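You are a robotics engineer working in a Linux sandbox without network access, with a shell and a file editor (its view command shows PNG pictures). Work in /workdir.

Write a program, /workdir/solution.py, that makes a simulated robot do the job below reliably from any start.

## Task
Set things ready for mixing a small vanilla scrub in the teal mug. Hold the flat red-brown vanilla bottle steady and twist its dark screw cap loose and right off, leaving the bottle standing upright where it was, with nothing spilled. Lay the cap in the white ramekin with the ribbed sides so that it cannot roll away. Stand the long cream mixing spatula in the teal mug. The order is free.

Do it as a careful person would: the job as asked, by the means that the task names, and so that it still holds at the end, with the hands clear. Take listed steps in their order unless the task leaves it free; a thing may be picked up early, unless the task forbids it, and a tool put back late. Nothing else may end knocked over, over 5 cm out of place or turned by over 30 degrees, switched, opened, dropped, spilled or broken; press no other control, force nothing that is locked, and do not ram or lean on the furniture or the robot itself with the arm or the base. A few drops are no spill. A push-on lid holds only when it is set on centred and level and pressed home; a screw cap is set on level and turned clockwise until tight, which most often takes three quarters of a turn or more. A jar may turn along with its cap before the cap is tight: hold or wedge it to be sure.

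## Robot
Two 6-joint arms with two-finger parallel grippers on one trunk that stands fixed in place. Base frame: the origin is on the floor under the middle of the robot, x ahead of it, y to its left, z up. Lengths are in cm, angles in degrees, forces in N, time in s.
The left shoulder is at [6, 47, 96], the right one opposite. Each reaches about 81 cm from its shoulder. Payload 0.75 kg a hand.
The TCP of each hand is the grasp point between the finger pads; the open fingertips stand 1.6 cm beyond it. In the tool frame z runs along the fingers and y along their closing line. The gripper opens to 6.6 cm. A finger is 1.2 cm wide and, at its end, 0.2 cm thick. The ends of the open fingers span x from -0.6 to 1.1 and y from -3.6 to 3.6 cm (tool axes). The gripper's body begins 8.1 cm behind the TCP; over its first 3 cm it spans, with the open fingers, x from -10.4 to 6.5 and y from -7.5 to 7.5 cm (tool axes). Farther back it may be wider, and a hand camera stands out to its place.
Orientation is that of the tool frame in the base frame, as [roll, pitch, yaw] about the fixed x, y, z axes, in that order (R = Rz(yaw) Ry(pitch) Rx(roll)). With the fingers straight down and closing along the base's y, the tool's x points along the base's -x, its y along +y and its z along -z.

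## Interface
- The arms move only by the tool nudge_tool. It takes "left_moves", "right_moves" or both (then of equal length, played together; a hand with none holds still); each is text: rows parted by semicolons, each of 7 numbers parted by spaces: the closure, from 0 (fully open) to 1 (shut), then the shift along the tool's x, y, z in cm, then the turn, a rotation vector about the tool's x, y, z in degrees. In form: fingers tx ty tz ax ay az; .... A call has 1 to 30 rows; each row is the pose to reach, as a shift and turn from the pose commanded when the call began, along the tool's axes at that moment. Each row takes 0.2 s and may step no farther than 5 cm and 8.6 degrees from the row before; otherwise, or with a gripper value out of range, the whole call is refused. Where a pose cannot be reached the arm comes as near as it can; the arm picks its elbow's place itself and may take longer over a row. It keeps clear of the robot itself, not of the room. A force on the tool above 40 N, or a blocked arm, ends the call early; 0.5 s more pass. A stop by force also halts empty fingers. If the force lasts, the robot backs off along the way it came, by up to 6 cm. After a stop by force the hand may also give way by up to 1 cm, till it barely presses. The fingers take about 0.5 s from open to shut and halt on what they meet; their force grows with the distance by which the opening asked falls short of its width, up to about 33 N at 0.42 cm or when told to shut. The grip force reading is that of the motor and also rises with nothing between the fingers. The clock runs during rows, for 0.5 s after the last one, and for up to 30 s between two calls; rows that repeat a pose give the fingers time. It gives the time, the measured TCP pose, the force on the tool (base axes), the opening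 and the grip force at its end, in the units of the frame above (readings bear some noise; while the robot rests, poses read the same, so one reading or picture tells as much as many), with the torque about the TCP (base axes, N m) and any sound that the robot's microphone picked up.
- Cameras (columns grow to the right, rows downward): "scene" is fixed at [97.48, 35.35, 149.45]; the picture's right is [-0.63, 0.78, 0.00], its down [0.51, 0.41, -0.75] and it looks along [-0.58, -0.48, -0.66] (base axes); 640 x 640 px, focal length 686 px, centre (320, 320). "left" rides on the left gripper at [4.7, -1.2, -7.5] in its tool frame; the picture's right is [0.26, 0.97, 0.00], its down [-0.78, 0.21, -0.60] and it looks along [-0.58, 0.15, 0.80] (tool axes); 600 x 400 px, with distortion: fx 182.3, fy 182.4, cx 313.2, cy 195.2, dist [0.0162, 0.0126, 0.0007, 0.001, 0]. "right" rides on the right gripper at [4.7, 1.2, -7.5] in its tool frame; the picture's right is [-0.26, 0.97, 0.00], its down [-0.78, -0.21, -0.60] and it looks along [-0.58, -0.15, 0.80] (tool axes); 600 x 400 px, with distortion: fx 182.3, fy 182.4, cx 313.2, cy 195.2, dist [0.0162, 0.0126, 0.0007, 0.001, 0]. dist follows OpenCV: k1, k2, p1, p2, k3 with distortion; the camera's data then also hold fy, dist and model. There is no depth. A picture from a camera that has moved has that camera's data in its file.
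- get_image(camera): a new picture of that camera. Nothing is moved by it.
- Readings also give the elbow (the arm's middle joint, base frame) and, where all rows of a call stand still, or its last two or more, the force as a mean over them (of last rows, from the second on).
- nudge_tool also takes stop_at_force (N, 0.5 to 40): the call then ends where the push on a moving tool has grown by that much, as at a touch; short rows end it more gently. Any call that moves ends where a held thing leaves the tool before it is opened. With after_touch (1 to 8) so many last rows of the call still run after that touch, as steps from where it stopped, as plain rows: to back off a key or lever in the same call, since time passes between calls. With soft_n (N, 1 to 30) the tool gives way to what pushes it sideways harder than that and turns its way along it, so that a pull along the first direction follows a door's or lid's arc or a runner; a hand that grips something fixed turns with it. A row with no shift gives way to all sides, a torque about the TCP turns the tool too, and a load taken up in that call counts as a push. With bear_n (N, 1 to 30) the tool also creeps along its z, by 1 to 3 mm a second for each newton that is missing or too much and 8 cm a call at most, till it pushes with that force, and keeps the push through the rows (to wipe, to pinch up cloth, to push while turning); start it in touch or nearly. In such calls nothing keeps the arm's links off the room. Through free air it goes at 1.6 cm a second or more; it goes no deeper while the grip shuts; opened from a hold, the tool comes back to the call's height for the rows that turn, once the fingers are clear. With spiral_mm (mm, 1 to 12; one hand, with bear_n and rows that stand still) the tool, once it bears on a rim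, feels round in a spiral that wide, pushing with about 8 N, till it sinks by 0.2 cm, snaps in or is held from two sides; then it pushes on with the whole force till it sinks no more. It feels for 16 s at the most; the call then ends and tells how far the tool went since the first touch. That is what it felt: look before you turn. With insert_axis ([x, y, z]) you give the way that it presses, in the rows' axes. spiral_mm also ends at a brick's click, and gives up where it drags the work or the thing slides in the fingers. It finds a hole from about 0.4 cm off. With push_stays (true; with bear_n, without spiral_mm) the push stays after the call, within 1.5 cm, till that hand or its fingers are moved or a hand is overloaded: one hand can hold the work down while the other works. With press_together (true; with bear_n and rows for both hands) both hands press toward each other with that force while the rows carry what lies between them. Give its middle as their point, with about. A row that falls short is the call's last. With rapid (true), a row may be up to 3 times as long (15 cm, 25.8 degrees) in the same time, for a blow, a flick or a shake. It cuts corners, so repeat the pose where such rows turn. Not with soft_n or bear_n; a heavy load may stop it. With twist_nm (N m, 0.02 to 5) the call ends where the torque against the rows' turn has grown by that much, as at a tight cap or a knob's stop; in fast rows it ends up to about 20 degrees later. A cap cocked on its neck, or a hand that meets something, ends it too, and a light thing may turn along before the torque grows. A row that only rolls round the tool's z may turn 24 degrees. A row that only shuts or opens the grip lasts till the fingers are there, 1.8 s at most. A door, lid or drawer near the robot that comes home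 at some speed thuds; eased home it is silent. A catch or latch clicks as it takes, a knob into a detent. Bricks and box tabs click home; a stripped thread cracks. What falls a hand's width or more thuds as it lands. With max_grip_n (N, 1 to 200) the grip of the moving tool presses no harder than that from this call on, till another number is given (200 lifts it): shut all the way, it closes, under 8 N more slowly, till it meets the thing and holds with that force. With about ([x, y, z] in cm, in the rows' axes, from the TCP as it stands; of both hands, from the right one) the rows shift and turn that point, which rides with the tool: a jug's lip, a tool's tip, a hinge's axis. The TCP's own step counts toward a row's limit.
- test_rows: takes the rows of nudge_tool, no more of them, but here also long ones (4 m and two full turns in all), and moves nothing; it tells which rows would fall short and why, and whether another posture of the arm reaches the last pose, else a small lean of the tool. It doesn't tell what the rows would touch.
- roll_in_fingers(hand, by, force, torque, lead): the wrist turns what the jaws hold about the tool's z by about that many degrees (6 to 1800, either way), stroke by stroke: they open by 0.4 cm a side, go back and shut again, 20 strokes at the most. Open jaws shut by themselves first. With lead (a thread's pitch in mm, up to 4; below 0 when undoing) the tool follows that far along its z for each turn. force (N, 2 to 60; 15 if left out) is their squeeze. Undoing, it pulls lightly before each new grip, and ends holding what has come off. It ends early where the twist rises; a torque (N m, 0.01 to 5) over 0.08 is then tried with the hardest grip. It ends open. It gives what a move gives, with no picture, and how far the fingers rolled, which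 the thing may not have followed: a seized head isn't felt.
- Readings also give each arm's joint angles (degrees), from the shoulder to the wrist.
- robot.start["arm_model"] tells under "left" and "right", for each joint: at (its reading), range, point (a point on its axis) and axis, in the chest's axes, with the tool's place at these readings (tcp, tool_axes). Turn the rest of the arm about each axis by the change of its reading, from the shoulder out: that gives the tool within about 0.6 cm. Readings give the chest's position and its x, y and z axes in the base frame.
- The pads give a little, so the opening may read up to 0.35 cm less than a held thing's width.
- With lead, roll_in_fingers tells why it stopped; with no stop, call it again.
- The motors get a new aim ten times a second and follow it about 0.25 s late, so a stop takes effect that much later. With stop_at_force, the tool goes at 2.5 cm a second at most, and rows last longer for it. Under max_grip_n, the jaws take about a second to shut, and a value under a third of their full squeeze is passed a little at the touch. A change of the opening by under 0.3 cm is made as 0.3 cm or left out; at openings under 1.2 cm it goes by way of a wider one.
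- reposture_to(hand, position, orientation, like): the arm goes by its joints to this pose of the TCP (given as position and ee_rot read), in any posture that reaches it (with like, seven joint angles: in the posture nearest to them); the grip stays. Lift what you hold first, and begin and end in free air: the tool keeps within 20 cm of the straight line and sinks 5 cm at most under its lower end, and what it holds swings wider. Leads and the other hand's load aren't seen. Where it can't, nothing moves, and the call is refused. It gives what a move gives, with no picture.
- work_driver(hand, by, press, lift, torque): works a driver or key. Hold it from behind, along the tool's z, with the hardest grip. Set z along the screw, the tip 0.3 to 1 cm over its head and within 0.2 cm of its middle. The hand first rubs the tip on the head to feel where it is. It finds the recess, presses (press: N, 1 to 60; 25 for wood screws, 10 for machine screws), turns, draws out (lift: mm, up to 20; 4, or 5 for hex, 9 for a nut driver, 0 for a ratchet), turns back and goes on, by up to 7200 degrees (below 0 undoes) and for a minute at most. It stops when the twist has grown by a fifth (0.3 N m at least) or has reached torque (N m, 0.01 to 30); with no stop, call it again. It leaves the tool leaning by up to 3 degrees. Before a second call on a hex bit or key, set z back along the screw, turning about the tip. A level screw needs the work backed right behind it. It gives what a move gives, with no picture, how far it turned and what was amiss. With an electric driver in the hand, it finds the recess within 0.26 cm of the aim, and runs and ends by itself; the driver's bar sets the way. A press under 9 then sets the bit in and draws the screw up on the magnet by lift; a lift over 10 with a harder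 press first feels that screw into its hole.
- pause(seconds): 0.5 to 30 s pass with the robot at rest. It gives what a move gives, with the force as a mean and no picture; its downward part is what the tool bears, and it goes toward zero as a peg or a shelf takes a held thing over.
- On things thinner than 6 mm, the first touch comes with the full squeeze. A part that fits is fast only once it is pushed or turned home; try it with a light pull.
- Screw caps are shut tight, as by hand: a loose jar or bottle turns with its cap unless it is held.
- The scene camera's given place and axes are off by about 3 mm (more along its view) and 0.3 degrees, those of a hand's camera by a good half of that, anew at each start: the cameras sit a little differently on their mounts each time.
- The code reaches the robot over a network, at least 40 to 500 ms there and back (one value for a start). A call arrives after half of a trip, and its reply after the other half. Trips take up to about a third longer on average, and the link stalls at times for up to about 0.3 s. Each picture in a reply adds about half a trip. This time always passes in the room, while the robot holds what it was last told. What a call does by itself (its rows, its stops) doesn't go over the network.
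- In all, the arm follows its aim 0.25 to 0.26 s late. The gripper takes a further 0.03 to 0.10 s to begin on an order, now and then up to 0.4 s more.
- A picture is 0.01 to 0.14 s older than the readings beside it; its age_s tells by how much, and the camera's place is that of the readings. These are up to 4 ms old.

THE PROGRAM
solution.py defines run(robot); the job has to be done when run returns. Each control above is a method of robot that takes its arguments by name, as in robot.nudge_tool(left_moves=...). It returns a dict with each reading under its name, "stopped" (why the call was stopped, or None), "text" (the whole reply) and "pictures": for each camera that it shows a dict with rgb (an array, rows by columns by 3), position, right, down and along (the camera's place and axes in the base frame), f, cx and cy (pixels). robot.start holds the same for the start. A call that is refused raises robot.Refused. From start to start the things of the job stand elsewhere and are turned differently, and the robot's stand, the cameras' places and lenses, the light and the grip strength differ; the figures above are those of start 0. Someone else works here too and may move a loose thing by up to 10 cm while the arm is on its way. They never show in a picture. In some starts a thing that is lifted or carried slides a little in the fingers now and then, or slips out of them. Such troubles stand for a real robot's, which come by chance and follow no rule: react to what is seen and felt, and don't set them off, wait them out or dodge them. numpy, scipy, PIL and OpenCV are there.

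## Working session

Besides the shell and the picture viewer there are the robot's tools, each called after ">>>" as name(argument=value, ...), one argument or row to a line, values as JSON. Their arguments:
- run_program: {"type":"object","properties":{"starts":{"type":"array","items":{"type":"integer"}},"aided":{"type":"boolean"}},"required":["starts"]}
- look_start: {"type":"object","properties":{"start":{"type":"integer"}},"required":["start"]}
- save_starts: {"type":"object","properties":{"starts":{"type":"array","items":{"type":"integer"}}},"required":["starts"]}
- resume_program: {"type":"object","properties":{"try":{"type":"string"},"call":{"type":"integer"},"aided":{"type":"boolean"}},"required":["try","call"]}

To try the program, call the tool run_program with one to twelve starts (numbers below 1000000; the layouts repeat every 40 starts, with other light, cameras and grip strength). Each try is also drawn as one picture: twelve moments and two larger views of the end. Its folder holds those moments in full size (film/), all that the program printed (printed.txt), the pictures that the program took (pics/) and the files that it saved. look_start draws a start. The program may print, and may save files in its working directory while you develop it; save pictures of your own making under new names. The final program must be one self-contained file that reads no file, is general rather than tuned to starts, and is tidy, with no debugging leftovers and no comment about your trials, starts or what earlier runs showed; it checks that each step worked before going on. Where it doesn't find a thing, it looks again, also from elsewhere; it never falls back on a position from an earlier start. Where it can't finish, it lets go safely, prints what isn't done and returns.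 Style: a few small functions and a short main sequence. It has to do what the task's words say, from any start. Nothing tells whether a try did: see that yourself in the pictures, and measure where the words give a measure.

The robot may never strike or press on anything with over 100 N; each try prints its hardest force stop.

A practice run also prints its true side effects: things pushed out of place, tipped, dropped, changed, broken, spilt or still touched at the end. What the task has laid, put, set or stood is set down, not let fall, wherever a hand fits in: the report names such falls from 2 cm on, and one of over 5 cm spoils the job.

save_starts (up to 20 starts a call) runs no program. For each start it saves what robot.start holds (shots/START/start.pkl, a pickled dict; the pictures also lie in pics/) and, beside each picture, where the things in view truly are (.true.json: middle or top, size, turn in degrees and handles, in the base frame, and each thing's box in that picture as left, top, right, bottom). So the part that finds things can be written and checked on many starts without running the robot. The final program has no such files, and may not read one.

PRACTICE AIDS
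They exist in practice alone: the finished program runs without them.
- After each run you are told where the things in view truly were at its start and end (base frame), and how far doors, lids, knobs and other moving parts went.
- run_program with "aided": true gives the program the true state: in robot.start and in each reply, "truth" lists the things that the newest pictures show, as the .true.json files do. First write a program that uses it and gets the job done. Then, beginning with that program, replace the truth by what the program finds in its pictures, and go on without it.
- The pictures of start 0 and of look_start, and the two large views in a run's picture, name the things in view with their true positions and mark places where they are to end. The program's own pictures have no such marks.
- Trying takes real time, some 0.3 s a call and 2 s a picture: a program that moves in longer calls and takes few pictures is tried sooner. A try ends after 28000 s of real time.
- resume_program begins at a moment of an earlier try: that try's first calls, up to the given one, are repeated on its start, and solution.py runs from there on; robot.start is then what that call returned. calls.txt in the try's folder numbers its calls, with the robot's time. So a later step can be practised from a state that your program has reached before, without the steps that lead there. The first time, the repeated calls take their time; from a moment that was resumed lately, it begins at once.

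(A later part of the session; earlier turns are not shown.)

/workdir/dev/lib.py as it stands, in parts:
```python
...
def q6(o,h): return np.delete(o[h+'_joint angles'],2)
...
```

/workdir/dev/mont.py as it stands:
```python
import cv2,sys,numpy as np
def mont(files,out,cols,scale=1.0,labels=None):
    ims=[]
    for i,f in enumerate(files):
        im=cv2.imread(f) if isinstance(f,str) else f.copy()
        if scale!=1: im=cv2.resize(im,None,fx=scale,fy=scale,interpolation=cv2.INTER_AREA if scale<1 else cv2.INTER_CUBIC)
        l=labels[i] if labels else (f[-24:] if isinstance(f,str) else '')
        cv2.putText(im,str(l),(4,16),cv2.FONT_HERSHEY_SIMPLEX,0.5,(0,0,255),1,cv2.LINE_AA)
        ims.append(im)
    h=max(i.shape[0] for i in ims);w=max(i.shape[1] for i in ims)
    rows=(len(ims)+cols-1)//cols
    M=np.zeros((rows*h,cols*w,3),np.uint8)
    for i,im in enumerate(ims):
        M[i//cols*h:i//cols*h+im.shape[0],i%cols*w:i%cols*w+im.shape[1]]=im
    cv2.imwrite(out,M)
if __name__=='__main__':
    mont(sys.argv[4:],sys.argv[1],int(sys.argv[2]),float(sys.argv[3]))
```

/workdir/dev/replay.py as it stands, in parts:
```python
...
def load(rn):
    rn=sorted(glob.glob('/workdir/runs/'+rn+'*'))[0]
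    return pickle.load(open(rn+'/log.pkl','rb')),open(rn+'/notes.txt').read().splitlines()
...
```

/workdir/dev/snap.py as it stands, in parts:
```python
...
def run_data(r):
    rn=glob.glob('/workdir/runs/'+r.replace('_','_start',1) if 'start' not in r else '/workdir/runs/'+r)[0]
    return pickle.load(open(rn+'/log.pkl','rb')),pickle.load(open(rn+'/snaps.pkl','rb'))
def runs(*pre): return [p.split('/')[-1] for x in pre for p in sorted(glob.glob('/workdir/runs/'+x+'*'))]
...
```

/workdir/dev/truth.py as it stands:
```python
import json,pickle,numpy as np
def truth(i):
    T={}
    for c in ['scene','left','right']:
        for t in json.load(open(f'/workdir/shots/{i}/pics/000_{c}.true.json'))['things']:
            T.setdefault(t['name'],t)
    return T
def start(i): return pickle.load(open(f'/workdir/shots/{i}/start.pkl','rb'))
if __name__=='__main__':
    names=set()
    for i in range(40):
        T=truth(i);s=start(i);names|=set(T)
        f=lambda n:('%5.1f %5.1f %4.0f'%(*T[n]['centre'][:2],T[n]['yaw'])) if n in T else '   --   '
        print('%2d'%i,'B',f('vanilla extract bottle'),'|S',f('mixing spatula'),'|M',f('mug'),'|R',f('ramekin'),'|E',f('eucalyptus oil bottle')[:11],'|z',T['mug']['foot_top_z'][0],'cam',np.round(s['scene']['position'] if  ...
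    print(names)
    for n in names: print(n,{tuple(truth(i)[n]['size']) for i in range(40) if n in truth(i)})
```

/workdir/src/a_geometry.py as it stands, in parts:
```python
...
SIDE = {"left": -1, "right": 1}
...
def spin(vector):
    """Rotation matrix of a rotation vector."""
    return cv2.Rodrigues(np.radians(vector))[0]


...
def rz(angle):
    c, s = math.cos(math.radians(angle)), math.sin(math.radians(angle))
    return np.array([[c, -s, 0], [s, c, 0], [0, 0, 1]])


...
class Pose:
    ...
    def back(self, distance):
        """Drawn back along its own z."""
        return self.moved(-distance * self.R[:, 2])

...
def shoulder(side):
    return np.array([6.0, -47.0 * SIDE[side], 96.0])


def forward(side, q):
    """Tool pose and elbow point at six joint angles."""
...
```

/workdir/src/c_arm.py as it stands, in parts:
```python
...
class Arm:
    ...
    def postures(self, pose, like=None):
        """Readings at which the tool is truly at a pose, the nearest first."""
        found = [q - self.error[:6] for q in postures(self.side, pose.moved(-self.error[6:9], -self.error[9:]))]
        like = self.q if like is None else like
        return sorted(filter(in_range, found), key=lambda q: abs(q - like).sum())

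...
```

```bash
cd /workdir/dev; cat wrap.py ed.py kn.py lg.py lag1.py lag2.py
```

```text
import sys, pickle as _pickle, traceback as _tb, time as _time
_run = run
class _Dog(BaseException): pass
class _Proxy:
    def __init__(s, robot):
        s._r = robot; s.start = robot.start; s.Refused = robot.Refused; s.log = [('start', {}, robot.start)]
    def __getattr__(s, name):
        f = getattr(s._r, name)
        def g(**k):
            _flush()
            try: o = f(**k)
            except s.Refused as e:
                s.log.append((name, k, {'refused': str(e)})); note('REFUSED', name, e); raise
            s.log.append((name, k, o))
            if o.get('stopped'): note('STOPPED', name, o['stopped'])
            return o
        return g
_P = None
def note(*a):
    with open('notes.txt', 'a') as f: print('[%d]' % (len(_P.log) - 1), *a, file=f)
def run(robot):
    global _P
    np.set_printoptions(precision=2, suppress=True, linewidth=200)
    _P = _Proxy(robot); t = _time.process_time()
    import signal
    def _dog(*a): raise _Dog()
    signal.signal(signal.SIGPROF, _dog); signal.setitimer(signal.ITIMER_PROF, 420, 5)
    signal.signal(signal.SIGALRM, _dog); signal.setitimer(signal.ITIMER_REAL, 1800, 5)
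    try: _run(_P)
    except (Exception, _Dog): note(_tb.format_exc()); print(_tb.format_exc()[-500:])
    finally:
        signal.setitimer(signal.ITIMER_PROF, 0); signal.setitimer(signal.ITIMER_REAL, 0)
        _flush()
        note('cpu %.0f' % (_time.process_time() - t))
        _pickle.dump(_P.log, open('log.pkl', 'wb')); _pickle.dump(_snaps, open('snaps.pkl', 'wb'))
def _overlay(v, things, tag):
    im = v.rgb[..., ::-1].astype(np.uint8).copy()
    cs, _ = cv2.findContours(v.hidden, cv2.RETR_LIST, cv2.CHAIN_APPROX_SIMPLE); cv2.drawContours(im, cs, -1, (255, 100, 0), 1)
    for t in things:
        try:
            for u in v.project(t.pose.place(outline(v, t, 90)[0])): cv2.circle(im, tuple(int(x) for x in np.rint(u)), 0, (0, 0, 255), -1)
        except Exception: pass
    cv2.imwrite('ov_%03d_%s.jpg' % (tag, v.name), im, [cv2.IMWRITE_JPEG_QUALITY, 95])
_picture = Bench.picture
_pending = []
def _flush():
    for b, v, tag in _pending: _overlay(v, list(b.things.values()) + b.clutter, tag)
    _pending.clear()
def _pic(s, camera):
    v = _picture(s, camera); _snap(s); _pending.append((s, v, len(_P.log) - 1)); return v
Bench.picture = _pic
def tr():
    for n, k, o in _P.log[::-1]:
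        if 'truth' in o:
            T = {t['name']: t for t in o['truth']}
            return ' '.join('%s %s %s' % (n[8:11], T[n].get('centre'), T[n].get('yaw')) for n in ('vanilla extract bottle', 'vanilla cap', 'mixing spatula') if n in T)
    return ''
_snaps = {}
def _snap(b):
    T = lambda t: t and (t.shape, t.pose.p.copy(), t.pose.R.copy())
    f = sys._getframe(2); tg = f.f_locals.get('target')
    _snaps[len(_P.log) - 1] = dict(
        who=f.f_code.co_name, target=next((n for n, t in b.things.items() if t is tg), None), things={n: T(t) for n, t in b.things.items()},
        stowed=list(b.stowed), clutter=[T(t) for t in b.clutter], handle=T(b.handle), depth=b.depth, shapes=dict(b.shapes), tried=set(b.tried),
        arms={s: dict(error=a.error, doubt=a.doubt, q=a.q, opening=a.opening, closure=a.closure, command=a.command, load=next((n for n, t in b.things.items() if t is a.load), None),
                      grasp=a.grasp and (a.grasp.pose.p, a.grasp.pose.R, a.grasp.width, a.grasp.opening)) for s, a in b.arms.items()})
def sub(f,a,b,new):
    f='/workdir/src/'+f;s=open(f).read();i=s.index(a);j=s.index(b,i) if b else len(s)
    open(f,'w').write(s[:i]+new+s[j:])
def rep(f,a,b):
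    f='/workdir/src/'+f;s=open(f).read();assert a in s,(f,a);open(f,'w').write(s.replace(a,b))
import sys,glob,re
# nt.py RUNPREFIX [a-b]: key notes, or all notes in a range of calls
for rn in sorted(glob.glob('/workdir/runs/'+sys.argv[1]+'*')):
    print('==',rn.split('/')[-1]);L=open(rn+'/notes.txt').read().splitlines()
    for n,l in enumerate(L):
        m=re.match(r'\[(\d+)\] (\S+)',l)
        if len(sys.argv)>2:
            a,b=map(int,sys.argv[2].split('-'));ok=m and a<=int(m[1])<=b
        else:
            nxt=L[n+1] if n+1<len(L) else ''
            ok=not m or m[2] in('plan_stowing','plan_uncapping','took','TROUBLE','STOPPED','REFUSED','stow','set','cpu','Traceback') or ('TROUBLE' in nxt) or (m[2]=='hanging' and not re.search(r'hanging \[[ -]*[06]\. +0\.\]',l)) or (m[2]=='put_in' and 'None' not in l)
        if ok:
            l=re.sub(r'np\.float64|array|[()]','',l);l=re.sub(r' +',' ',l).replace('[ ','[').replace('; the commanded pose is now the measured one','')
            if m and m[2]=='look' and len(sys.argv)<4: l=re.sub(r'\[[^\[]*?\] (\[[^\[]*\])$',r'\1',l)
            print(l[:150])
import sys,glob,pickle,numpy as np
rn=sorted(glob.glob('/workdir/runs/'+sys.argv[1]+'*'))[0];L=pickle.load(open(rn+'/log.pkl','rb'))
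a,b=map(int,sys.argv[2].split('-'))
for k in range(a,min(b+1,len(L))):
    n,kw,o=L[k]
    if n=='get_image' or 'refused' in o: print(k,n,kw.get('camera'),o.get('refused',''));continue
    print(k,n[:6],*[x[0] for x in kw if x.endswith('moves')],'t%.0f'%o['time'],*['| %s %s q%s w%.2f'%(h[0],np.round(o[h+'_position'],1).tolist(),np.round(o[h+'_joint angles'])[[0,1,3,4,5,6]].astype(int).tolist(),o[h+'_grip_width']) for h in (sys.argv[3:] or ['left','right'])],o['stopped'] or '')
from snap import *
R=[]
for r in runs('022','023','024'):
    L,S=run_data(r);cmd={};q={h:q6(L[0][2],h) for h in SIDE};loaded=None
    for k,(n,kw,o) in enumerate(L):
        if k in S:
            for h in SIDE: cmd[h]=S[k]['arms'][h]['command']
        if n=='get_image' or 'refused' in o or n=='start': continue
        h='left' if 'left_moves' in kw or kw.get('hand')=='left' else 'right'
        if n=='nudge_tool' and h in cmd and cmd[h] is not None and not o['stopped']:
            rows=[np.array(x.split(),float) for x in kw[h+'_moves'].split(';')];base=forward(h,cmd[h])[0];C=[cmd[h]]
            for row in rows:
                P=postures(h,base@Pose(row[1:4],spin(row[4:])))
                if not P: C=None;break
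                C.append(min(P,key=lambda x:abs(x-C[-1]).sum()))
            cmd[h]=C and C[-1]
            if C and len(C)>2:
                qn=q6(o,h);R.append(dict(r=r,k=k,h=h,q=qn,dq=qn-q[h],C=np.array(C),lag=qn-C[-1],z=o[h+'_position'][2],w=o[h+'_grip_width'],closure=rows[0][0]))
        elif o.get('stopped'): cmd[h]=None
        q={h:q6(o,h) for h in SIDE}
pickle.dump(R,open('/tmp/lag.pkl','wb'));print(len(R))
from lib import *
import matplotlib;matplotlib.use('Agg');import matplotlib.pyplot as plt
R=[x for x in pickle.load(open('/tmp/lag.pkl','rb')) if x['z']>79 and not(x['closure']==1 and x['w']>2 and x['z']<88)]
fig,ax=plt.subplots(2,3,figsize=(15,8))
for j in range(6):
    X=[]
    for x in R:
        d=np.diff(x['C'][:,j]);
        if abs(x['dq'][j])<.5 or not(np.all(d*np.sign(x['dq'][j])>-.02)): continue
        tool,el=forward(x['h'],x['q']);sh=shoulder(x['h']);rad=rz(SIDE[x['h']]*x['q'][0])[:,0];wr=tool.back(12).p
        f={1:(wr-sh)@rad*.6+(el-sh)@rad*.4,2:(wr-el)@rad}.get(j,(wr-sh)@rad)
        X.append((f,x['lag'][j],np.sign(x['dq'][j]),x['h']=='left'))
    X=np.array(X);a=ax.flat[j];a.scatter(X[:,0],X[:,1],c=np.where(X[:,2]>0,'r','b'),s=5);a.set_title('joint %d'%j);a.set_ylim(np.percentile(X[:,1],[.5,99.5])+[-.3,.3]);a.grid()
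plt.tight_layout();plt.savefig('z.png',dpi=80)
```

```bash
cd /workdir/dev; cat > lag2.py <<'E'
from lib import *
R=[x for x in pickle.load(open('/tmp/lag.pkl','rb')) if x['z']>79 and not(x['closure']==1 and x['w']>2 and x['z']<88)]
for j in range(6):
    X=[]
    for x in R:
        d=np.diff(x['C'][:,j]);
        if abs(x['dq'][j])<.5 or not(np.all(d*np.sign(x['dq'][j])>-.02)): continue
        tool,el=forward(x['h'],x['q']);sh=shoulder(x['h']);rad=rz(SIDE[x['h']]*x['q'][0])[:,0];wr=tool.back(12).p
        f={1:(wr-sh)@rad*.6+(el-sh)@rad*.4,2:(wr-el)@rad}.get(j,(wr-sh)@rad)
        X.append((f,x['lag'][j],np.sign(x['dq'][j]),x['h']=='left'))
    X=np.array(X);print('joint',j,len(X))
    e=np.percentile(X[:,0],[0,15,35,55,75,90,100])
    for a,b in zip(e,e[1:]):
        s=''
        for sg in (1,-1):
            m=(X[:,0]>=a)&(X[:,0]<=b)&(X[:,2]==sg)
            s+='  %s n%3d '%('+' if sg>0 else '-',m.sum())+(' '.join('%5.2f'%v for v in np.percentile(X[m,1],[5,50,95])) if m.sum() else '')
        print('  %5.1f..%5.1f'%(a,b),s)
E
python lag2.py; python kn.py 024_start49 | tail -30
```

```text
joint 0 852
   30.8.. 31.6   + n 21 -0.70 -0.20  0.20  - n107 -0.10  0.12  0.38
   31.6.. 49.8   + n 55 -0.41 -0.17  0.03  - n115 -0.01  0.16  0.39
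   49.8.. 52.4   + n 99 -0.34 -0.16  0.01  - n 72 -0.03  0.16  0.31
   52.4.. 55.7   + n110 -0.31 -0.12  0.04  - n 60  0.01  0.13  0.31
   55.7.. 58.2   + n 93 -0.28 -0.13  0.02  - n 34  0.02  0.13  0.24
   58.2.. 65.0   + n 42 -0.26 -0.15  0.01  - n 44  0.03  0.14  0.28
joint 1 1028
   18.8.. 19.6   + n  1  0.10  0.10  0.10  - n154  1.41  1.70  1.98
   19.6.. 38.1   + n 93  0.03  0.29  0.65  - n112  1.73  2.13  2.83
   38.1.. 41.0   + n136  0.12  0.42  0.86  - n 69  2.16  2.76  3.03
   41.0.. 44.2   + n132  0.19  0.46  0.84  - n 74  2.67  2.97  3.24
   44.2.. 46.4   + n105  0.10  0.45  0.76  - n 49  2.46  2.98  3.36
   46.4.. 51.1   + n 81  0.20  0.52  0.80  - n 22  3.06  3.26  3.72
joint 2 1046
   18.6.. 29.3   + n 59 -0.51 -0.11  0.39  - n 98  0.27  0.78  1.18
   29.3.. 30.1   + n149 -0.60 -0.20  0.33  - n 60  0.18  0.63  1.38
   30.1.. 31.2   + n105 -0.51 -0.10  0.39  - n104 -0.18  0.74  1.29
   31.2.. 32.2   + n 61 -0.62 -0.08  0.64  - n148  0.05  0.67  1.35
   32.2.. 34.1   + n 70 -0.61 -0.19  0.75  - n 87 -0.02  0.60  1.11
   34.1.. 37.8   + n 54 -0.48 -0.03  0.40  - n 51 -0.04  0.61  1.11
joint 3 827
   30.8.. 31.6   + n 69 -0.30 -0.10  0.09  - n 55 -0.10  0.10  0.30
   31.6.. 50.3   + n 86 -0.59 -0.09  0.34  - n 80 -0.37  0.10  0.54
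   50.3.. 54.3   + n 80 -0.49 -0.08  0.19  - n 85 -0.18  0.11  0.52
   54.3.. 57.5   + n 54 -0.75 -0.12  0.26  - n111 -0.23  0.07  0.58
   57.5.. 60.7   + n 60 -0.48 -0.12  0.52  - n 64 -0.14  0.15  0.64
   60.7.. 65.2   + n 38 -1.88 -0.07  0.60  - n 45 -1.05  0.13  0.59
joint 4 1058
   30.8.. 31.7   + n143 -0.46 -0.20  0.15  - n 16 -0.08  0.20  0.55
   31.7.. 50.5   + n117 -0.40 -0.10  0.32  - n 94 -0.16  0.19  0.53
   50.5.. 53.4   + n 85 -0.61 -0.18  0.38  - n127 -0.25  0.32  0.71
   53.4.. 56.3   + n 54 -0.50 -0.10  0.18  - n157 -0.07  0.43  0.88
   56.3.. 58.8   + n 59 -0.47 -0.16  0.27  - n100 -0.31  0.24  0.69
   58.8.. 65.2   + n 41 -0.61 -0.13  0.36  - n 65 -0.09  0.32  0.76
joint 5 932
   30.8.. 31.7   + n 54 -0.52 -0.25  0.02  - n 86 -0.30  0.10  0.40
   31.7.. 50.6   + n 93 -0.53 -0.16  0.22  - n 93 -0.30  0.07  0.56
   50.6.. 54.6   + n 95 -0.66 -0.15  0.29  - n 92 -0.26  0.10  0.46
   54.6.. 57.5   + n 95 -0.71 -0.20  0.20  - n 91 -0.28  0.12  0.44
   57.5.. 60.5   + n 76 -0.70 -0.24  0.08  - n 63 -0.34  0.09  0.56
   60.5.. 65.2   + n 51 -0.88 -0.17  0.66  - n 43 -0.71  0.07  1.10
== 024_start49
[29] plan_uncapping 164.4 'left', 2.5, 25.0, [-16., 7., 30.], False
[44] took capped 2.49 [-0.14 -0.08 -0. -0.44 0.1 -0.01] ext [57.0, 7.0, 81.1] -9.0 cap [57.0, 7.0, 85.8] -9.0 pat [52.1, 16.8, 76.2] 45.0
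[49] set [0.12 -0.13 -0.02 -0.34 -0.41 -0.13] 2.49 ext [41.5, 14.0, 81.1] 20.0 cap [41.5, 14.0, 85.8] 20.0 pat [52.1, 16.8, 76.2] 45.0
[55] plan_uncapping 20.8 'right', 2.5, 60.0, [0., 0., 0.], True
[67] unsettled right [0.2 0.36 0.9 0.89 -0.57 0.07] [0.15 2.88 -0.52 0.57 0.34 -0.69]
[67] TROUBLE something is in the way of the right hand
[100] plan_uncapping 111.6 'left', 2.5, 0.0, [-3., -3., 0.], False
[113] took capped 2.45 [0.19 0.04 -0.01 0.03 -0.29 -0.03] ext [41.5, 14.0, 81.1] 20.0 cap [41.5, 14.0, 85.8] 20.0 pat [53.3, 19.7, 76.2] 45.0
[119] set [0.22 -0.08 -0.05 -0.41 -0.34 0.14] 2.45 ext [38.4, 10.9, 81.1] 18.0 cap [38.4, 10.9, 85.8] 18.0 pat [53.3, 19.7, 76.2] 45.0
[126] plan_uncapping 21.8 'right', 2.5, 68.0, [0., 0., 0.], True
[141] took capped 2.47 [0.02 0. 0.18 0.19 0.07 -0.05] ext [38.4, 10.8, 81.1] 18.0 cap [38.4, 10.8, 85.8] 18.0 pat [53.3, 19.7, 76.2] 45.0
[204] stow [-0. 0.02 -0.09 -0.1 -0.05 0.09] ext [38.5, 11.1, 81.1] 19.0 cap [42.8, 1.3, 78.4] -53.0 pat [53.3, 19.7, 76.2] 45.0
[230] took bottle 2.45 [0.03 -0. 0.04 -0.2 -0.34 0.47] ext [38.6, 11.1, 81.1] 19.0 cap [42.9, 0.9, 77.5] -54.0 pat [53.3, 19.7, 76.2] 45.0
[236] set [0.09 -0.19 0.09 -0.27 -0.31 -0.21] 2.45 ext [57.2, 7.0, 81.1] -9.0 cap [42.9, 0.9, 77.5] -54.0 pat [53.3, 19.7, 76.2] 45.0
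[243] plan_stowing 10.2 spatula 'left', -8.0, 20.0, None, None
[254] took spatula 1.29 [0.12 -0.16 0.15 -0.43 -0.45 -0.23] ext [57.2, 7.0, 81.1] -9.0 cap [42.9, 0.9, 77.5] -54.0 pat [53.4, 19.6, 76.3] 45.0
[273] stow [0.12 0.05 0.25 -0.23 -0.28 0.37] ext [57.2, 7.0, 81.1] -9.0 cap [42.9, 0.9, 77.5] -54.0 pat [53.3, -14.8, 84.8] -61.0
[283] cpu 113
```

```bash
cd /workdir/dev; cat > lag3.py <<'E'
from lib import *
R=[x for x in pickle.load(open('/tmp/lag.pkl','rb')) if x['z']>79 and not(x['closure']==1 and x['w']>2 and x['z']<88)]
j=1
for sg in (1,-1):
    X=[]
    for x in R:
        d=np.diff(x['C'][:,j]);
        if x['dq'][j]*sg<.3 or not(np.all(d*sg>-.02)): continue
        tool,el=forward(x['h'],x['q']);sh=shoulder(x['h'])
        X.append((x['lag'][j],1,np.sin(np.radians(x['q'][1]+11.3)),np.hypot(*(tool.back(20).p-sh)[:2]),abs(x['dq'][j]),x['h']=='left',hash(x['r'])%1000))
    X=np.array(X)
    for cols in ([1],[1,2],[1,3],[1,2,3]):
        c=np.linalg.lstsq(X[:,cols],X[:,0],rcond=None)[0];print(sg,cols,c,np.std(X[:,0]-X[:,cols]@c))
    res=X[:,0]-X[:,[1,2]]@np.linalg.lstsq(X[:,[1,2]],X[:,0],rcond=None)[0]
    for a,b in ((0,1),(1,2),(2,4),(4,10),(10,200)):
        m=(X[:,4]>=a)&(X[:,4]<b);print('  move',a,b,m.sum(),np.percentile(res[m],[5,50,95]).round(2))
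    print([ (round(res[(X[:,6]==r)&(X[:,5]==h)].mean(),2)) for r in np.unique(X[:,6]) for h in (0,1) if ((X[:,6]==r)&(X[:,5]==h)).sum()>3])
E
python lag3.py; python lg.py 024_start49 62-68 right; grep -c unsettled ../runs/02[234]*/notes.txt
```

```text
1 [1] [0.44] 0.22828937591048395
1 [1, 2] [0.27 0.22] 0.22613817762154553
1 [1, 3] [-0.2   0.01] 0.22119884411027976
1 [1, 2, 3] [-0.41 -0.34  0.02] 0.21946959998815094
  move 0 1 37 [-0.26  0.01  0.4 ]
  move 1 2 41 [-0.24 -0.    0.25]
  move 2 4 68 [-0.29  0.01  0.37]
  move 4 10 176 [-0.3  -0.01  0.3 ]
  move 10 200 237 [-0.38 -0.02  0.38]
[np.float64(-0.01), np.float64(-0.03), np.float64(0.04), np.float64(-0.01), np.float64(0.03), np.float64(0.02), np.float64(0.21), np.float64(0.05), np.float64(-0.03), np.float64(-0.0), np.float64(0.07), np.float64(-0.09), np.float64(0.03), np.float64(0.05), np.float64(0.0), np.float64(-0.02), np.float64(-0.09), np.float64(0.01), np.float64(-0.07), np.float64(0.02), np.float64(0.03), np.float64(-0.03), np.float64(-0.03), np.float64(-0.17), np.float64(0.11), np.float64(-0.05), np.float64(-0.06), np.float64(-0.03), np.float64(-0.09), np.float64(-0.07), np.float64(0.06), np.float64(0.1), np.float64(0.01), np.float64(0.09)]
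-1 [1] [2.37] 0.6071719471234164
-1 [1, 2] [1.68 1.55] 0.24855248669603588
-1 [1, 3] [0.05 0.05] 0.2463292488780643
-1 [1, 2, 3] [0.78 0.71 0.03] 0.24105617115042402
  move 0 1 60 [-0.42  0.04  0.32]
  move 1 2 36 [-0.36 -0.05  0.25]
  move 2 4 32 [-0.44  0.04  0.36]
  move 4 10 123 [-0.4  -0.    0.37]
  move 10 200 244 [-0.27  0.03  0.32]
[np.float64(0.07), np.float64(0.12), np.float64(-0.11), np.float64(0.04), np.float64(0.1), np.float64(-0.08), np.float64(0.09), np.float64(-0.11), np.float64(-0.22), np.float64(0.06), np.float64(-0.19), np.float64(-0.04), np.float64(-0.03), np.float64(-0.15), np.float64(0.09), np.float64(0.01), np.float64(0.15), np.float64(0.05), np.float64(0.06), np.float64(0.0), np.float64(-0.09), np.float64(-0.16), np.float64(0.14), np.float64(0.12), np.float64(0.01), np.float64(-0.08), np.float64(0.05), np.float64(0.04), np.float64(-0.01), np.float64(0.1), np.float64(-0.09), np.float64(-0.06), np.float64(0.14), np.float64(0.1)]
62 nudge_ r t125 | r [37.1, 12.4, 81.7] q[74, 59, 58, -72, 46, 103] w5.49 
63 get_image right 
64 nudge_ r t126 | r [40.0, 13.6, 79.8] q[71, 66, 48, -68, 44, 97] w5.49 
65 nudge_ r t128 | r [40.1, 13.6, 80.1] q[71, 66, 48, -69, 44, 97] w5.49 
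66 nudge_ r t128 | r [40.0, 13.7, 80.1] q[72, 66, 48, -69, 44, 98] w5.49 
67 nudge_ r t129 | r [39.8, 13.1, 79.1] q[72, 66, 49, -69, 44, 98] w5.49 
68 nudge_ l t131 | r [39.8, 13.1, 79.1] q[72, 66, 49, -69, 44, 98] w5.49 
../runs/022_start42/notes.txt:1
../runs/022_start43/notes.txt:0
../runs/022_start68/notes.txt:1
../runs/022_start69/notes.txt:0
../runs/022_start72/notes.txt:1
../runs/022_start79/notes.txt:2
../runs/023_start43/notes.txt:1
../runs/023_start52/notes.txt:3
../runs/023_start65/notes.txt:3
../runs/023_start69/notes.txt:4
../runs/023_start72/notes.txt:2
../runs/023_start79/notes.txt:0
../runs/024_start43/notes.txt:0
../runs/024_start49/notes.txt:2
../runs/024_start62/notes.txt:3
../runs/024_start64/notes.txt:4
../runs/024_start75/notes.txt:5
../runs/024_start76/notes.txt:1
```

```bash
cd /workdir/dev; cat > lag4.py <<'E'
from lib import *
import sys
R=[x for x in pickle.load(open('/tmp/lag.pkl','rb')) if sys.argv[1] in x['r'] and int(sys.argv[2])<=x['k']<=int(sys.argv[3])]
for x in R: print(x['k'],x['h'],'q',x['q'].round(2),'dq',x['dq'].round(2),'dC',(x['C'][-1]-x['C'][0]).round(2),'lag',x['lag'].round(2))
E
python lag4.py 024_start49 58 68; grep unsettled ../runs/02[34]*/notes.txt | sed 's/..\/runs\///;s/notes.txt//' | cut -c1-150
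```

```text
58 right q [ 76.5  53.1  67.8 -74.8  45.8 108.7] dq [ 0.1 17.7 -0.6  0.3  0.1 -0.6] dC [-0.  17.5  0.  -0.  -0.   0. ] lag [ 0.01  0.64  0.2   0.5   0.02 -0.26]
62 right q [ 74.   59.3  58.5 -71.7  45.5 103.2] dq [-2.5  6.2 -9.2  3.1 -0.3 -5.5] dC [ -2.52   6.59 -10.09   3.7    0.2   -5.89] lag [ 0.03  0.26  1.   -0.09 -0.48  0.13]
64 right q [ 71.4  66.3  47.8 -68.2  44.   97. ] dq [ -2.6   7.  -10.7   3.5  -1.5  -6.2] dC [ -2.62   6.74 -10.23   2.68  -2.15  -5.65] lag [ 0.05  0.52  0.52  0.73  0.17 -0.42]
65 right q [ 71.4  66.3  47.6 -68.8  44.2  97.3] dq [ 0.   0.  -0.2 -0.6  0.2  0.3] dC [ 0.2  -1.84  0.99 -0.83  0.25  0.62] lag [-0.15  2.36 -0.67  0.96  0.12 -0.75]
66 right q [ 71.6  66.3  47.6 -69.1  44.2  97.6] dq [ 0.2  0.   0.  -0.3  0.   0.3] dC [ 0.05 -0.26  0.67 -0.23 -0.25  0.32] lag [-0.01  2.62 -1.34  0.89  0.37 -0.77]
67 right q [ 71.5  66.3  49.1 -68.8  44.   97.7] dq [-0.1  0.   1.5  0.3 -0.2  0.1] dC [-0.25 -0.26  0.67  0.62 -0.17  0.02] lag [ 0.15  2.88 -0.52  0.57  0.35 -0.69]
023_start43/:[107] unsettled left [-0.04 -0.04 -0.12 -0.14 -0.14  0.02] [-0.14  0.58  0.69  0.03 -0.03  0.2 ]
023_start52/:[40] unsettled left [ 0.12 -0.14  0.38 -0.37 -0.34  0.42] [ 0.14  2.99  0.82 -0.24 -0.36  0.04]
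023_start52/:[144] unsettled right [ 0.1   0.01  0.19  0.02 -0.28  0.01] [ 0.05  2.34  0.61  0.84  0.2  -0.52]
023_start52/:[185] unsettled left [ 0.06 -0.02  0.11 -0.05 -0.23  0.06] [ 0.09  2.95  0.71 -0.03  0.26  0.09]
023_start65/:[131] unsettled right [-0.01 -0.01 -0.12  0.07  0.16 -0.2 ] [ 0.13  3.18 -0.06 -0.21  0.4   0.05]
023_start65/:[144] unsettled right [ 0.02 -0.04 -0.09  0.03  0.27  0.03] [ 0.22  0.45  0.66 -0.01 -0.33 -0.12]
023_start65/:[151] unsettled right [ 0.05  0.06  0.03 -0.17 -0.07  0.06] [ 0.08  0.99  0.41  0.29 -0.08 -0.28]
023_start69/:[100] unsettled right [-0.2  -0.01 -0.24  0.23  0.5  -0.38] [-0.57  0.13 -0.42 -0.43  0.21 -0.56]
023_start69/:[143] unsettled right [-0.1  -0.09  0.09  0.01  0.06  0.02] [-0.17  3.14  0.09  0.13  0.26 -0.14]
023_start69/:[200] unsettled right [-0.12 -0.18 -0.36 -0.31  0.17 -0.25] [ 0.09  2.14 -0.22  0.15  0.37 -0.19]
023_start69/:[259] unsettled right [ 0.1   0.12  0.32  0.21 -0.39  0.19] [-0.17  2.85  0.61 -0.06 -0.2  -0.12]
023_start72/:[116] unsettled right [-0.15 -0.21 -0.58 -0.51  0.75 -0.06] [ 0.22 -1.36 -0.35  0.74 -0.75  0.28]
023_start72/:[162] unsettled right [ 0.06  0.01  0.16  0.18 -0.   -0.08] [-0.21  2.42 -0.04 -0.12  0.07 -0.43]
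024_start49/:[67] unsettled right [ 0.2   0.36  0.9   0.89 -0.57  0.07] [ 0.15  2.88 -0.52  0.57  0.34 -0.69]
024_start49/:[140] unsettled right [-0.   -0.03 -0.17 -0.12 -0.1  -0.07] [0.15 0.34 0.84 0.18 0.37 0.29]
024_start62/:[40] unsettled left [-0.   -0.14  0.47 -0.32 -0.09 -0.24] [-0.11  2.77  0.68 -0.55  0.24  0.44]
024_start62/:[98] unsettled left [-0.08 -0.01  0.06  0.22 -0.11 -0.06] [ 0.03  2.39  0.91 -0.01  0.13 -0.32]
024_start62/:[318] unsettled right [ 0.05  0.15  0.18  0.33 -0.52  0.04] [-0.2   2.63  0.31  0.04  0.36 -0.02]
024_start64/:[44] unsettled left [ 0.09  0.06  0.13 -0.2   0.04 -0.03] [ 0.28  2.3  -0.01  0.12 -0.45 -0.19]
024_start64/:[58] unsettled right [ 0.04  0.09  0.36  0.31 -0.25 -0.12] [-0.14  3.02 -0.05  0.02  0.26  0.2 ]
024_start64/:[133] unsettled left [ 0.1  -0.21  0.27 -0.36 -0.27 -0.03] [-0.14  2.16  0.83  0.22 -0.01 -0.28]
024_start64/:[167] unsettled left [ 0.02  0.07  0.07 -0.07 -0.03  0.01] [ 0.17  2.72  0.59 -0.11  0.33  0.27]
024_start75/:[43] unsettled left [ 0.02  0.01  0.06 -0.13 -0.08  0.12] [-0.19  3.28 -0.54  0.97  0.82 -1.06]
024_start75/:[70] unsettled left [-0.07  0.14 -0.22  0.39  0.33  0.14] [ 0.03  3.32 -0.26 -0.32  0.05  0.09]
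024_start75/:[88] unsettled right [-0.01  0.02 -0.14  0.02 -0.03  0.27] [ 0.06  3.25 -0.14 -0.21  0.83  0.11]
024_start75/:[112] unsettled right [-0.04 -0.02 -0.1  -0.14  0.08  0.08] [ 0.16  3.21 -0.16  0.09  0.61  0.33]
024_start75/:[122] unsettled right [-0.09 -0.19 -0.22 -0.4   0.52 -0.05] [ 0.19  2.91  0.53 -0.23 -0.18  0.31]
024_start76/:[76] unsettled right [ 0.08 -0.06 -0.23 -0.18  0.08  0.07] [ 0.2   1.21  0.07 -0.34 -0.18 -0.01]
```

```bash
cd /workdir/dev; grep STOPPED ../runs/0[12]*/notes.txt | sed 's/..\/runs\///;s/notes.txt//' | cut -c1-220 | tail -30; python kn.py 024_start76 | cut -c1-170
```

```text
013_start8/:[78] STOPPED roll_in_fingers the arm has no room for the strokes
014_start8/:[94] STOPPED nudge_tool stopped in row 6 (right hand): the force on the tool passed its limit at 40 N (the readings are from after the stop); the commanded pose is now the measured one
017_start8/:[147] STOPPED nudge_tool stopped in row 9 (right hand): the held thing left the tool; the commanded pose is now the measured one
018_start36/:[40] STOPPED nudge_tool stopped in row 15 (left hand): the force on the tool passed its limit at 40 N (the readings are from after the stop); the commanded pose is now the measured one
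019_start43/:[78] STOPPED nudge_tool stopped in row 8 (left hand): the held thing left the tool; the commanded pose is now the measured one
019_start43/:[81] STOPPED nudge_tool stopped in row 3 (left hand): the force on the tool passed its limit at 40 N (the readings are from after the stop); the commanded pose is now the measured one
019_start46/:[197] STOPPED nudge_tool stopped in row 3 (right hand): the force on the tool passed its limit at 40 N (the readings are from after the stop) (hand on the other arm); the commanded pose is now the measured o
019_start46/:[199] STOPPED nudge_tool stopped in row 6 (left hand): the force on the tool passed its limit at 40 N (the readings are from after the stop) (hand on the other arm); the commanded pose is now the measured on
020_start43/:[32] STOPPED nudge_tool stopped in row 7 (left hand): the held thing left the tool; the commanded pose is now the measured one
020_start43/:[68] STOPPED nudge_tool stopped in row 7 (left hand): the held thing left the tool; the commanded pose is now the measured one
020_start79/:[92] STOPPED nudge_tool stopped in row 1 (left hand): the force on the tool passed its limit at 40 N (the readings are from after the stop); the commanded pose is now the measured one
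020_start79/:[93] STOPPED reposture_to stopped (left hand): the force on the tool passed its limit at 44 N (the readings are from after the stop); the commanded pose is now the measured one
022_start68/:[125] STOPPED nudge_tool stopped in row 5 (right hand): the force on the tool passed its limit at 40 N (the readings are from after the stop); the commanded pose is now the measured one
022_start69/:[42] STOPPED nudge_tool stopped in row 3 (left hand): the force on the tool passed its limit at 40 N (the readings are from after the stop); the commanded pose is now the measured one
022_start69/:[86] STOPPED nudge_tool stopped in row 3 (left hand): the force on the tool passed its limit at 40 N (the readings are from after the stop); the commanded pose is now the measured one
022_start72/:[45] STOPPED nudge_tool stopped in row 6 (left hand): the held thing left the tool; the commanded pose is now the measured one
024_start62/:[106] STOPPED nudge_tool stopped in row 6 (left hand): the force on the tool passed its limit at 40 N (the readings are from after the stop); the commanded pose is now the measured one
024_start62/:[247] STOPPED nudge_tool stopped in row 8 (left hand): the held thing left the tool; the commanded pose is now the measured one
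024_start76/:[125] STOPPED nudge_tool stopped in row 4 (right hand): the force on the tool passed its limit at 40 N (the readings are from after the stop); the commanded pose is now the measured one
024_start76/:[148] STOPPED nudge_tool stopped in row 3 (right hand): the force on the tool passed its limit at 48 N (the readings are from after the stop); the commanded pose is now the measured one
024_start76/:[171] STOPPED nudge_tool stopped in row 4 (right hand): the force on the tool passed its limit at 46 N (the readings are from after the stop); the commanded pose is now the measured one
024_start76/:[194] STOPPED nudge_tool stopped in row 4 (right hand): the force on the tool passed its limit at 42 N (the readings are from after the stop); the commanded pose is now the measured one
024_start76/:[217] STOPPED nudge_tool stopped in row 4 (right hand): the force on the tool passed its limit at 45 N (the readings are from after the stop); the commanded pose is now the measured one
024_start76/:[240] STOPPED nudge_tool stopped in row 4 (right hand): the force on the tool passed its limit at 41 N (the readings are from after the stop); the commanded pose is now the measured one
024_start76/:[248] STOPPED nudge_tool stopped in row 4 (right hand): the force on the tool passed its limit at 43 N (the readings are from after the stop); the commanded pose is now the measured one
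== 024_start76
[29] plan_uncapping 76.4 'left', 2.5, 52.0, [-2., -1., -0.], True
[43] took capped 2.48 [0.16 0.04 0.11 -0.12 -0.2 0.5 ] ext [44.1, 2.9, 81.1] -83.0 cap [44.1, 2.9, 85.8] -83.0 pat [44.0, 17.5, 76.2] -69.0
[48] set [0.09 -0.19 0.06 -0.51 -0.07 0.26] 2.48 ext [41.9, 1.8, 81.1] -88.0 cap [41.9, 1.8, 85.8] -88.0 pat [44.0, 17.5, 76.2] -69.0
[113] set [0.22 -0.12 0.06 -0.12 -0.52 0.16] 2.48 ext [44.1, 2.8, 81.1] -83.0 cap [32.9, -30.3, 106.7] -125.0 pat [44.0, 17.5, 76.2] -69.0
[120] put_in inf 84.8 [32. -31. 76.]
[125] STOPPED nudge_tool stopped in row 4 right hand: the force on the tool passed its limit at 40 N the readings are from after the stop
[125] TROUBLE the right arm was stopped: stopped in row 4 right hand: the force on the tool passed its limit at 40 N the readings are from after the s
[143] put_in inf 85.6 [32. -31. 76.]
[148] STOPPED nudge_tool stopped in row 3 right hand: the force on the tool passed its limit at 48 N the readings are from after the stop
[148] TROUBLE the right arm was stopped: stopped in row 3 right hand: the force on the tool passed its limit at 48 N the readings are from after the s
[166] put_in inf 85.8 [32. -31. 76.]
[171] STOPPED nudge_tool stopped in row 4 right hand: the force on the tool passed its limit at 46 N the readings are from after the stop
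[171] TROUBLE the right arm was stopped: stopped in row 4 right hand: the force on the tool passed its limit at 46 N the readings are from after the s
[189] put_in inf 85.7 [32. -31. 76.]
[194] STOPPED nudge_tool stopped in row 4 right hand: the force on the tool passed its limit at 42 N the readings are from after the stop
[194] TROUBLE the right arm was stopped: stopped in row 4 right hand: the force on the tool passed its limit at 42 N the readings are from after the s
[212] put_in inf 85.5 [32. -31. 76.]
[217] STOPPED nudge_tool stopped in row 4 right hand: the force on the tool passed its limit at 45 N the readings are from after the stop
[217] TROUBLE the right arm was stopped: stopped in row 4 right hand: the force on the tool passed its limit at 45 N the readings are from after the s
[235] put_in inf 85.8 [32. -31. 76.]
[240] STOPPED nudge_tool stopped in row 4 right hand: the force on the tool passed its limit at 41 N the readings are from after the stop
[240] TROUBLE the right arm was stopped: stopped in row 4 right hand: the force on the tool passed its limit at 41 N the readings are from after the s
[248] STOPPED nudge_tool stopped in row 4 right hand: the force on the tool passed its limit at 43 N the readings are from after the stop
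[250] cpu 271
```

```bash
cd /workdir/dev; cat > lag5.py <<'E'
from snap import *
for r in runs('022','024'):
    L,S=run_data(r);cmd={}
    for k,(n,kw,o) in enumerate(L):
        if n=='get_image' or 'refused' in o or n=='start': continue
        h='left' if 'left_moves' in kw or kw.get('hand')=='left' else 'right'
        if o['stopped']: cmd[h]=q6(o,h);last=cmd[h];print(r[-11:],k,'STOP',h,o['stopped'][30:70],q6(o,h));continue
        if n!='nudge_tool': cmd[h]=None
        if cmd.get(h) is not None:
            rows=[np.array(x.split(),float) for x in kw[h+'_moves'].split(';')];base=forward(h,cmd[h])[0]
            P=postures(h,base@Pose(rows[-1][1:4],spin(rows[-1][4:])));qn=q6(o,h)
            if not P: cmd[h]=None;continue
            c=min(P,key=lambda x:abs(x-qn).sum());print('    ',k,'dC',(c-cmd[h]).round(1),'dq',(qn-last).round(1),'lag',(qn-c).round(1));cmd[h]=c;last=qn
E
python lag5.py | head -60
```

```text
022_start68 125 STOP right  the force on the tool passed its limit  [ 42.   56.4  37.5   7.3  70.9 -27.8]
     126 dC [-0.  -1.2  2.5  0.5 -3.2 -0.3] dq [-0.1 -0.9  2.6  0.6 -3.3 -0.5] lag [-0.1  0.3  0.1  0.1 -0.1 -0.2]
     127 dC [0. 0. 0. 0. 0. 0.] dq [ 0.   0.  -0.2  0.   0.7  0. ] lag [-0.1  0.3 -0.1  0.1  0.6 -0.2]
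     129 dC [  5.2   0.7   0.9 -19.8  -0.2  60.4] dq [  5.2  -0.4   1.5 -19.9  -1.1  60.5] lag [-0.1 -0.8  0.4  0.  -0.4 -0.1]
     130 dC [ 0. -0.  0. -0. -0.  0.] dq [ 0.   0.1 -0.2  0.   0.3  0.1] lag [-0.1 -0.7  0.2  0.  -0.1 -0. ]
     131 dC [ -5.9   0.3  -0.5  19.9   0.5 -60.9] dq [ -5.4  -0.3   0.4  20.1  -0.1 -60.6] lag [ 0.4 -1.3  1.1  0.2 -0.7  0.3]
     132 dC [ 0.  -2.5 -1.8 -0.2  2.2  0.9] dq [-0.2  0.2 -2.  -0.2  2.8  0. ] lag [ 0.2  1.4  0.9  0.2 -0.1 -0.6]
     133 dC [ 0.5 -0.2  3.1  0.5 -3.1 -0. ] dq [ 0.1 -0.1  1.3  0.  -2.1  0.3] lag [-0.2  1.5 -0.9 -0.3  0.9 -0.3]
     134 dC [ 0.  0.  0. -0.  0.  0.] dq [ 0.   0.   0.1  0.  -0.1 -0.1] lag [-0.2  1.5 -0.8 -0.3  0.8 -0.4]
     136 dC [  5.5   2.3  -0.8 -20.2   0.3  60.2] dq [  5.5   0.    0.3 -19.8  -0.5  60.2] lag [-0.2 -0.8  0.3  0.1 -0.1 -0.4]
     137 dC [ 0.  0.  0. -0.  0.  0.] dq [ 0.1  0.1 -0.2  0.1 -0.3  0.2] lag [-0.1 -0.7  0.1  0.2 -0.4 -0.2]
     138 dC [ -6.    0.7  -1.5  20.4   1.1 -61.2] dq [ -5.5   0.5  -0.8  20.3   0.9 -60.9] lag [ 0.4 -0.9  0.8  0.1 -0.5  0.1]
     139 dC [ 0.  -2.1 -1.9 -0.2  2.3  0.7] dq [-0.2  0.  -1.8 -0.1  2.3  0.3] lag [ 0.2  1.2  0.9  0.2 -0.5 -0.4]
     140 dC [ 0.  -0.2 -4.2 -0.3  4.4  0.8] dq [-0.2  0.2 -4.2 -0.3  4.3  0.8] lag [-0.   1.6  0.9  0.1 -0.6 -0.4]
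     141 dC [ 21.  -16.8  23.5 -29.   -8.3  98.7] dq [ 21.1 -19.7  23.1 -29.6  -8.1  99.5] lag [ 0.1 -1.3  0.6 -0.5 -0.4  0.4]
     142 dC [ 0.1 12.4  0.2 -0.  -0.1  0. ] dq [ 0.1 13.  -0.1 -0.1  0.1  0.2] lag [ 0.  -0.8  0.3 -0.6 -0.2  0.5]
022_start69 42 STOP left the force on the tool passed its limit a [ 35.8  64.   43.2  11.6  44.2 -27.8]
     44 dC [ 0.  0. -0.  0. -0.  0.] dq [0.  0.  0.  0.2 0.  0. ] lag [ 0.  -0.   0.   0.2  0.   0. ]
     45 dC [-0.  -6.6 -2.3 -1.7  7.9  2.6] dq [ 0.  -5.1 -0.9 -1.4  7.4  2. ] lag [ 0.   1.5  1.4  0.5 -0.5 -0.6]
     46 dC [ 0.  0.  0. -0.  0.  0.] dq [-0.1 -0.1 -0.4 -0.3  0.1  0.5] lag [-0.1  1.4  1.   0.2 -0.4 -0.1]
     47 dC [ -2.4 -53.9  34.3  -6.1  23.2  15.3] dq [ -2.4 -55.4  34.7  -6.2  22.4  14.9] lag [-0.1 -0.1  1.3  0.1 -1.1 -0.5]
     48 dC [ -1.4 -12.8  22.5  -4.1  15.3  10.2] dq [ -1.4 -13.2  21.9  -3.8  15.5  10.3] lag [-0.1 -0.5  0.7  0.4 -1.  -0.4]
022_start69 86 STOP left the force on the tool passed its limit a [38.9 62.4 46.4 -3.5 40.7  0.9]
     88 dC [-0.  0. -0. -0.  0.  0.] dq [ 0.2  0.  -0.1  0.1  0.   0. ] lag [ 0.2 -0.  -0.1  0.1 -0.  -0. ]
     89 dC [  0.5 -15.7  17.1  -0.2  -2.1   0.5] dq [  0.3 -14.6  17.8  -0.4  -2.5   0.6] lag [ 0.   1.1  0.6 -0.1 -0.4  0.1]
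     90 dC [ 0.  0.  0. -0. -0.  0.] dq [0.  0.  0.  0.1 0.2 0. ] lag [ 0.   1.1  0.6 -0.  -0.2  0.1]
     91 dC [ -4.5 -47.5  21.    2.2  31.8  -0.9] dq [ -4.5 -48.1  20.4   2.2  31.5  -1.1] lag [ 0.   0.6 -0.1 -0.  -0.5 -0.1]
     92 dC [-2.8 -8.1 13.2  1.4 20.1 -0.5] dq [-3.  -8.3 13.2  1.5 19.8 -0.8] lag [-0.2  0.4 -0.1  0.1 -0.7 -0.4]
022_start72 45 STOP left the held thing left the tool; the comman [ 45.   47.7  63.4 -28.3  61.2 -97.9]
     47 dC [ 0.  0. -0.  0.  0.  0.] dq [0.  0.1 0.  0.  0.  0. ] lag [ 0.   0.1  0.  -0.  -0.   0. ]
     48 dC [0. 0. 0. 0. 0. 0.] dq [ 0.  -0.1  0.   0.   0.   0. ] lag [ 0.  0.  0. -0. -0.  0.]
     49 dC [ 3.6 -7.9  0.5  1.5  7.4 -0.7] dq [ 3.5 -6.2  0.9  1.2  7.3 -0.4] lag [-0.1  1.7  0.4 -0.3 -0.1  0.3]
     50 dC [ 0.  0. -0.  0.  0.  0.] dq [ 0.  -0.1  0.   0.3  0.  -0.3] lag [-0.1  1.6  0.4  0.  -0.1  0. ]
     51 dC [-16.4 -49.3  34.   26.5  21.8  99.2] dq [-16.1 -50.4  33.4  26.5  21.7  98.8] lag [ 0.1  0.6 -0.2 -0.  -0.2 -0.4]
024_start62 106 STOP left the force on the tool passed its limit a [ 49.   51.3  46.2 -11.9  63.   20.1]
     107 dC [ 0.2 -1.   2.4 -0.3 -3.2  0.9] dq [ 0.  -0.6  1.9 -0.1 -2.6  0.5] lag [-0.2  0.4 -0.5  0.2  0.6 -0.4]
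     108 dC [ 0.  0.  0. -0. -0.  0.] dq [ 0.   0.   0.5 -0.1 -0.3  0.1] lag [-0.2  0.4 -0.   0.1  0.3 -0.3]
     110 dC [ -6.    4.   -5.4  20.3   6.2 -61.6] dq [ -5.6   2.5  -4.3  19.9   5.6 -60.7] lag [ 0.2 -1.1  1.1 -0.3 -0.4  0.6]
     111 dC [-0.1  0.3 -0.9  0.4  0.2 -0.4] dq [-0.1  0.5 -1.3  0.2  0.5 -0.7] lag [ 0.2 -0.9  0.7 -0.5 -0.1  0.3]
     112 dC [ 0.  0. -0. -0.  0.  0.] dq [-0.1  0.1 -0.1  0.5  0.  -0.3] lag [ 0.1 -0.8  0.6  0.  -0.1  0. ]
     113 dC [  6.   -3.6   7.2 -20.1  -6.9  61.5] dq [  5.8  -4.1   7.9 -20.2  -7.3  61.2] lag [-0.  -1.3  1.3 -0.1 -0.5 -0.2]
     114 dC [ 0.  -2.7 -1.5  0.2  2.1 -0.7] dq [-0.2  0.  -1.5  0.2  2.7 -0.7] lag [-0.2  1.4  1.3 -0.   0.1 -0.2]
     115 dC [ 0.2  0.1  3.  -0.3 -2.8  0.7] dq [ 0.1 -0.4  2.  -0.2 -2.8  0.8] lag [-0.3  0.9  0.3  0.1  0.1 -0.1]
     116 dC [ 0. -0.  0. -0. -0.  0.] dq [ 0.3 -0.1  0.  -0.4  0.1  0.2] lag [-0.   0.8  0.3 -0.3  0.2  0.1]
     118 dC [ -6.1   5.7  -7.5  20.1   7.2 -61. ] dq [ -5.8   3.9  -7.   20.    6.8 -60.8] lag [ 0.2 -1.   0.8 -0.4 -0.2  0.3]
     119 dC [-0.1  0.2 -0.6  0.3  0.1 -0.2] dq [-0.3  0.5 -0.9  0.6  0.2 -0.4] lag [ 0.1 -0.7  0.4 -0.1 -0.1  0.1]
     120 dC [ 0. -0.  0. -0.  0.  0.] dq [ 0.   0.  -0.1  0.1  0.2  0. ] lag [ 0.1 -0.7  0.3 -0.   0.1  0.1]
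     121 dC [  5.9  -3.5   7.1 -20.1  -6.9  61.6] dq [  5.7  -4.    7.7 -19.9  -7.5  61.3] lag [-0.1 -1.2  1.   0.2 -0.5 -0.2]
     122 dC [ 0.  -2.6 -1.5  0.4  2.1 -0.6] dq [ 0.   0.  -2.   0.3  2.9 -0.3] lag [-0.1  1.4  0.4  0.1  0.3  0.2]
     123 dC [ 0.  -0.9 -3.2  0.4  4.5 -0.5] dq [ 0.  -1.  -2.6  0.4  3.8 -0.7] lag [-0.1  1.3  1.   0.1 -0.4  0. ]
     124 dC [  4.6  -2.3  19.9  20.7 -12.1 -63.4] dq [  4.6  -4.2  18.6  20.1 -11.4 -63.3] lag [-0.1 -0.7 -0.3 -0.5  0.2  0.1]
024_start62 247 STOP left the held thing left the tool; the comman [ 37.4  50.7  51.2  11.8  63.9 128.5]
     249 dC [ 0. -0.  0.  0. -0.  0.] dq [0.1 0.  0.  0.  0.  0. ] lag [ 0.1  0.  -0.  -0.   0.   0. ]
     250 dC [0. 0. 0. 0. 0. 0.] dq [0. 0. 0. 0. 0. 0.] lag [ 0.1  0.  -0.  -0.   0.   0. ]
     251 dC [0. 0. 0. 0. 0. 0.] dq [0.  0.  0.  0.1 0.  0. ] lag [ 0.1  0.  -0.   0.1  0.   0. ]
     252 dC [-1.8 -8.   0.1 -0.4  7.4  0.4] dq [-1.9 -6.7  0.7 -0.2  6.8  0. ] lag [ 0.   1.3  0.6  0.3 -0.6 -0.4]
     253 dC [0. 0. 0. 0. 0. 0.] dq [-0.1  0.   0.   0.   0.1  0.1] lag [-0.1  1.3  0.6  0.3 -0.5 -0.3]
     254 dC [  -3.5  -51.9   46.6  -11.8   19.4 -129. ] dq [  -3.6  -52.9   45.6  -11.7   19.6 -128.8] lag [-0.1  0.3 -0.4  0.4 -0.2 -0.1]
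024_start76 125 STOP right  the force on the tool passed its limit  [  16.7   16.9  134.9   45.4   31.2 -114.3]
     127 dC [0. 0. 0. 0. 0. 0.] dq [ 0.   0.   0.1  0.2  0.  -0.2] lag [ 0.   0.   0.1  0.2 -0.  -0.2]Exception ignored on flushing sys.stdout:
BrokenPipeError: [Errno 32] Broken pipe
```

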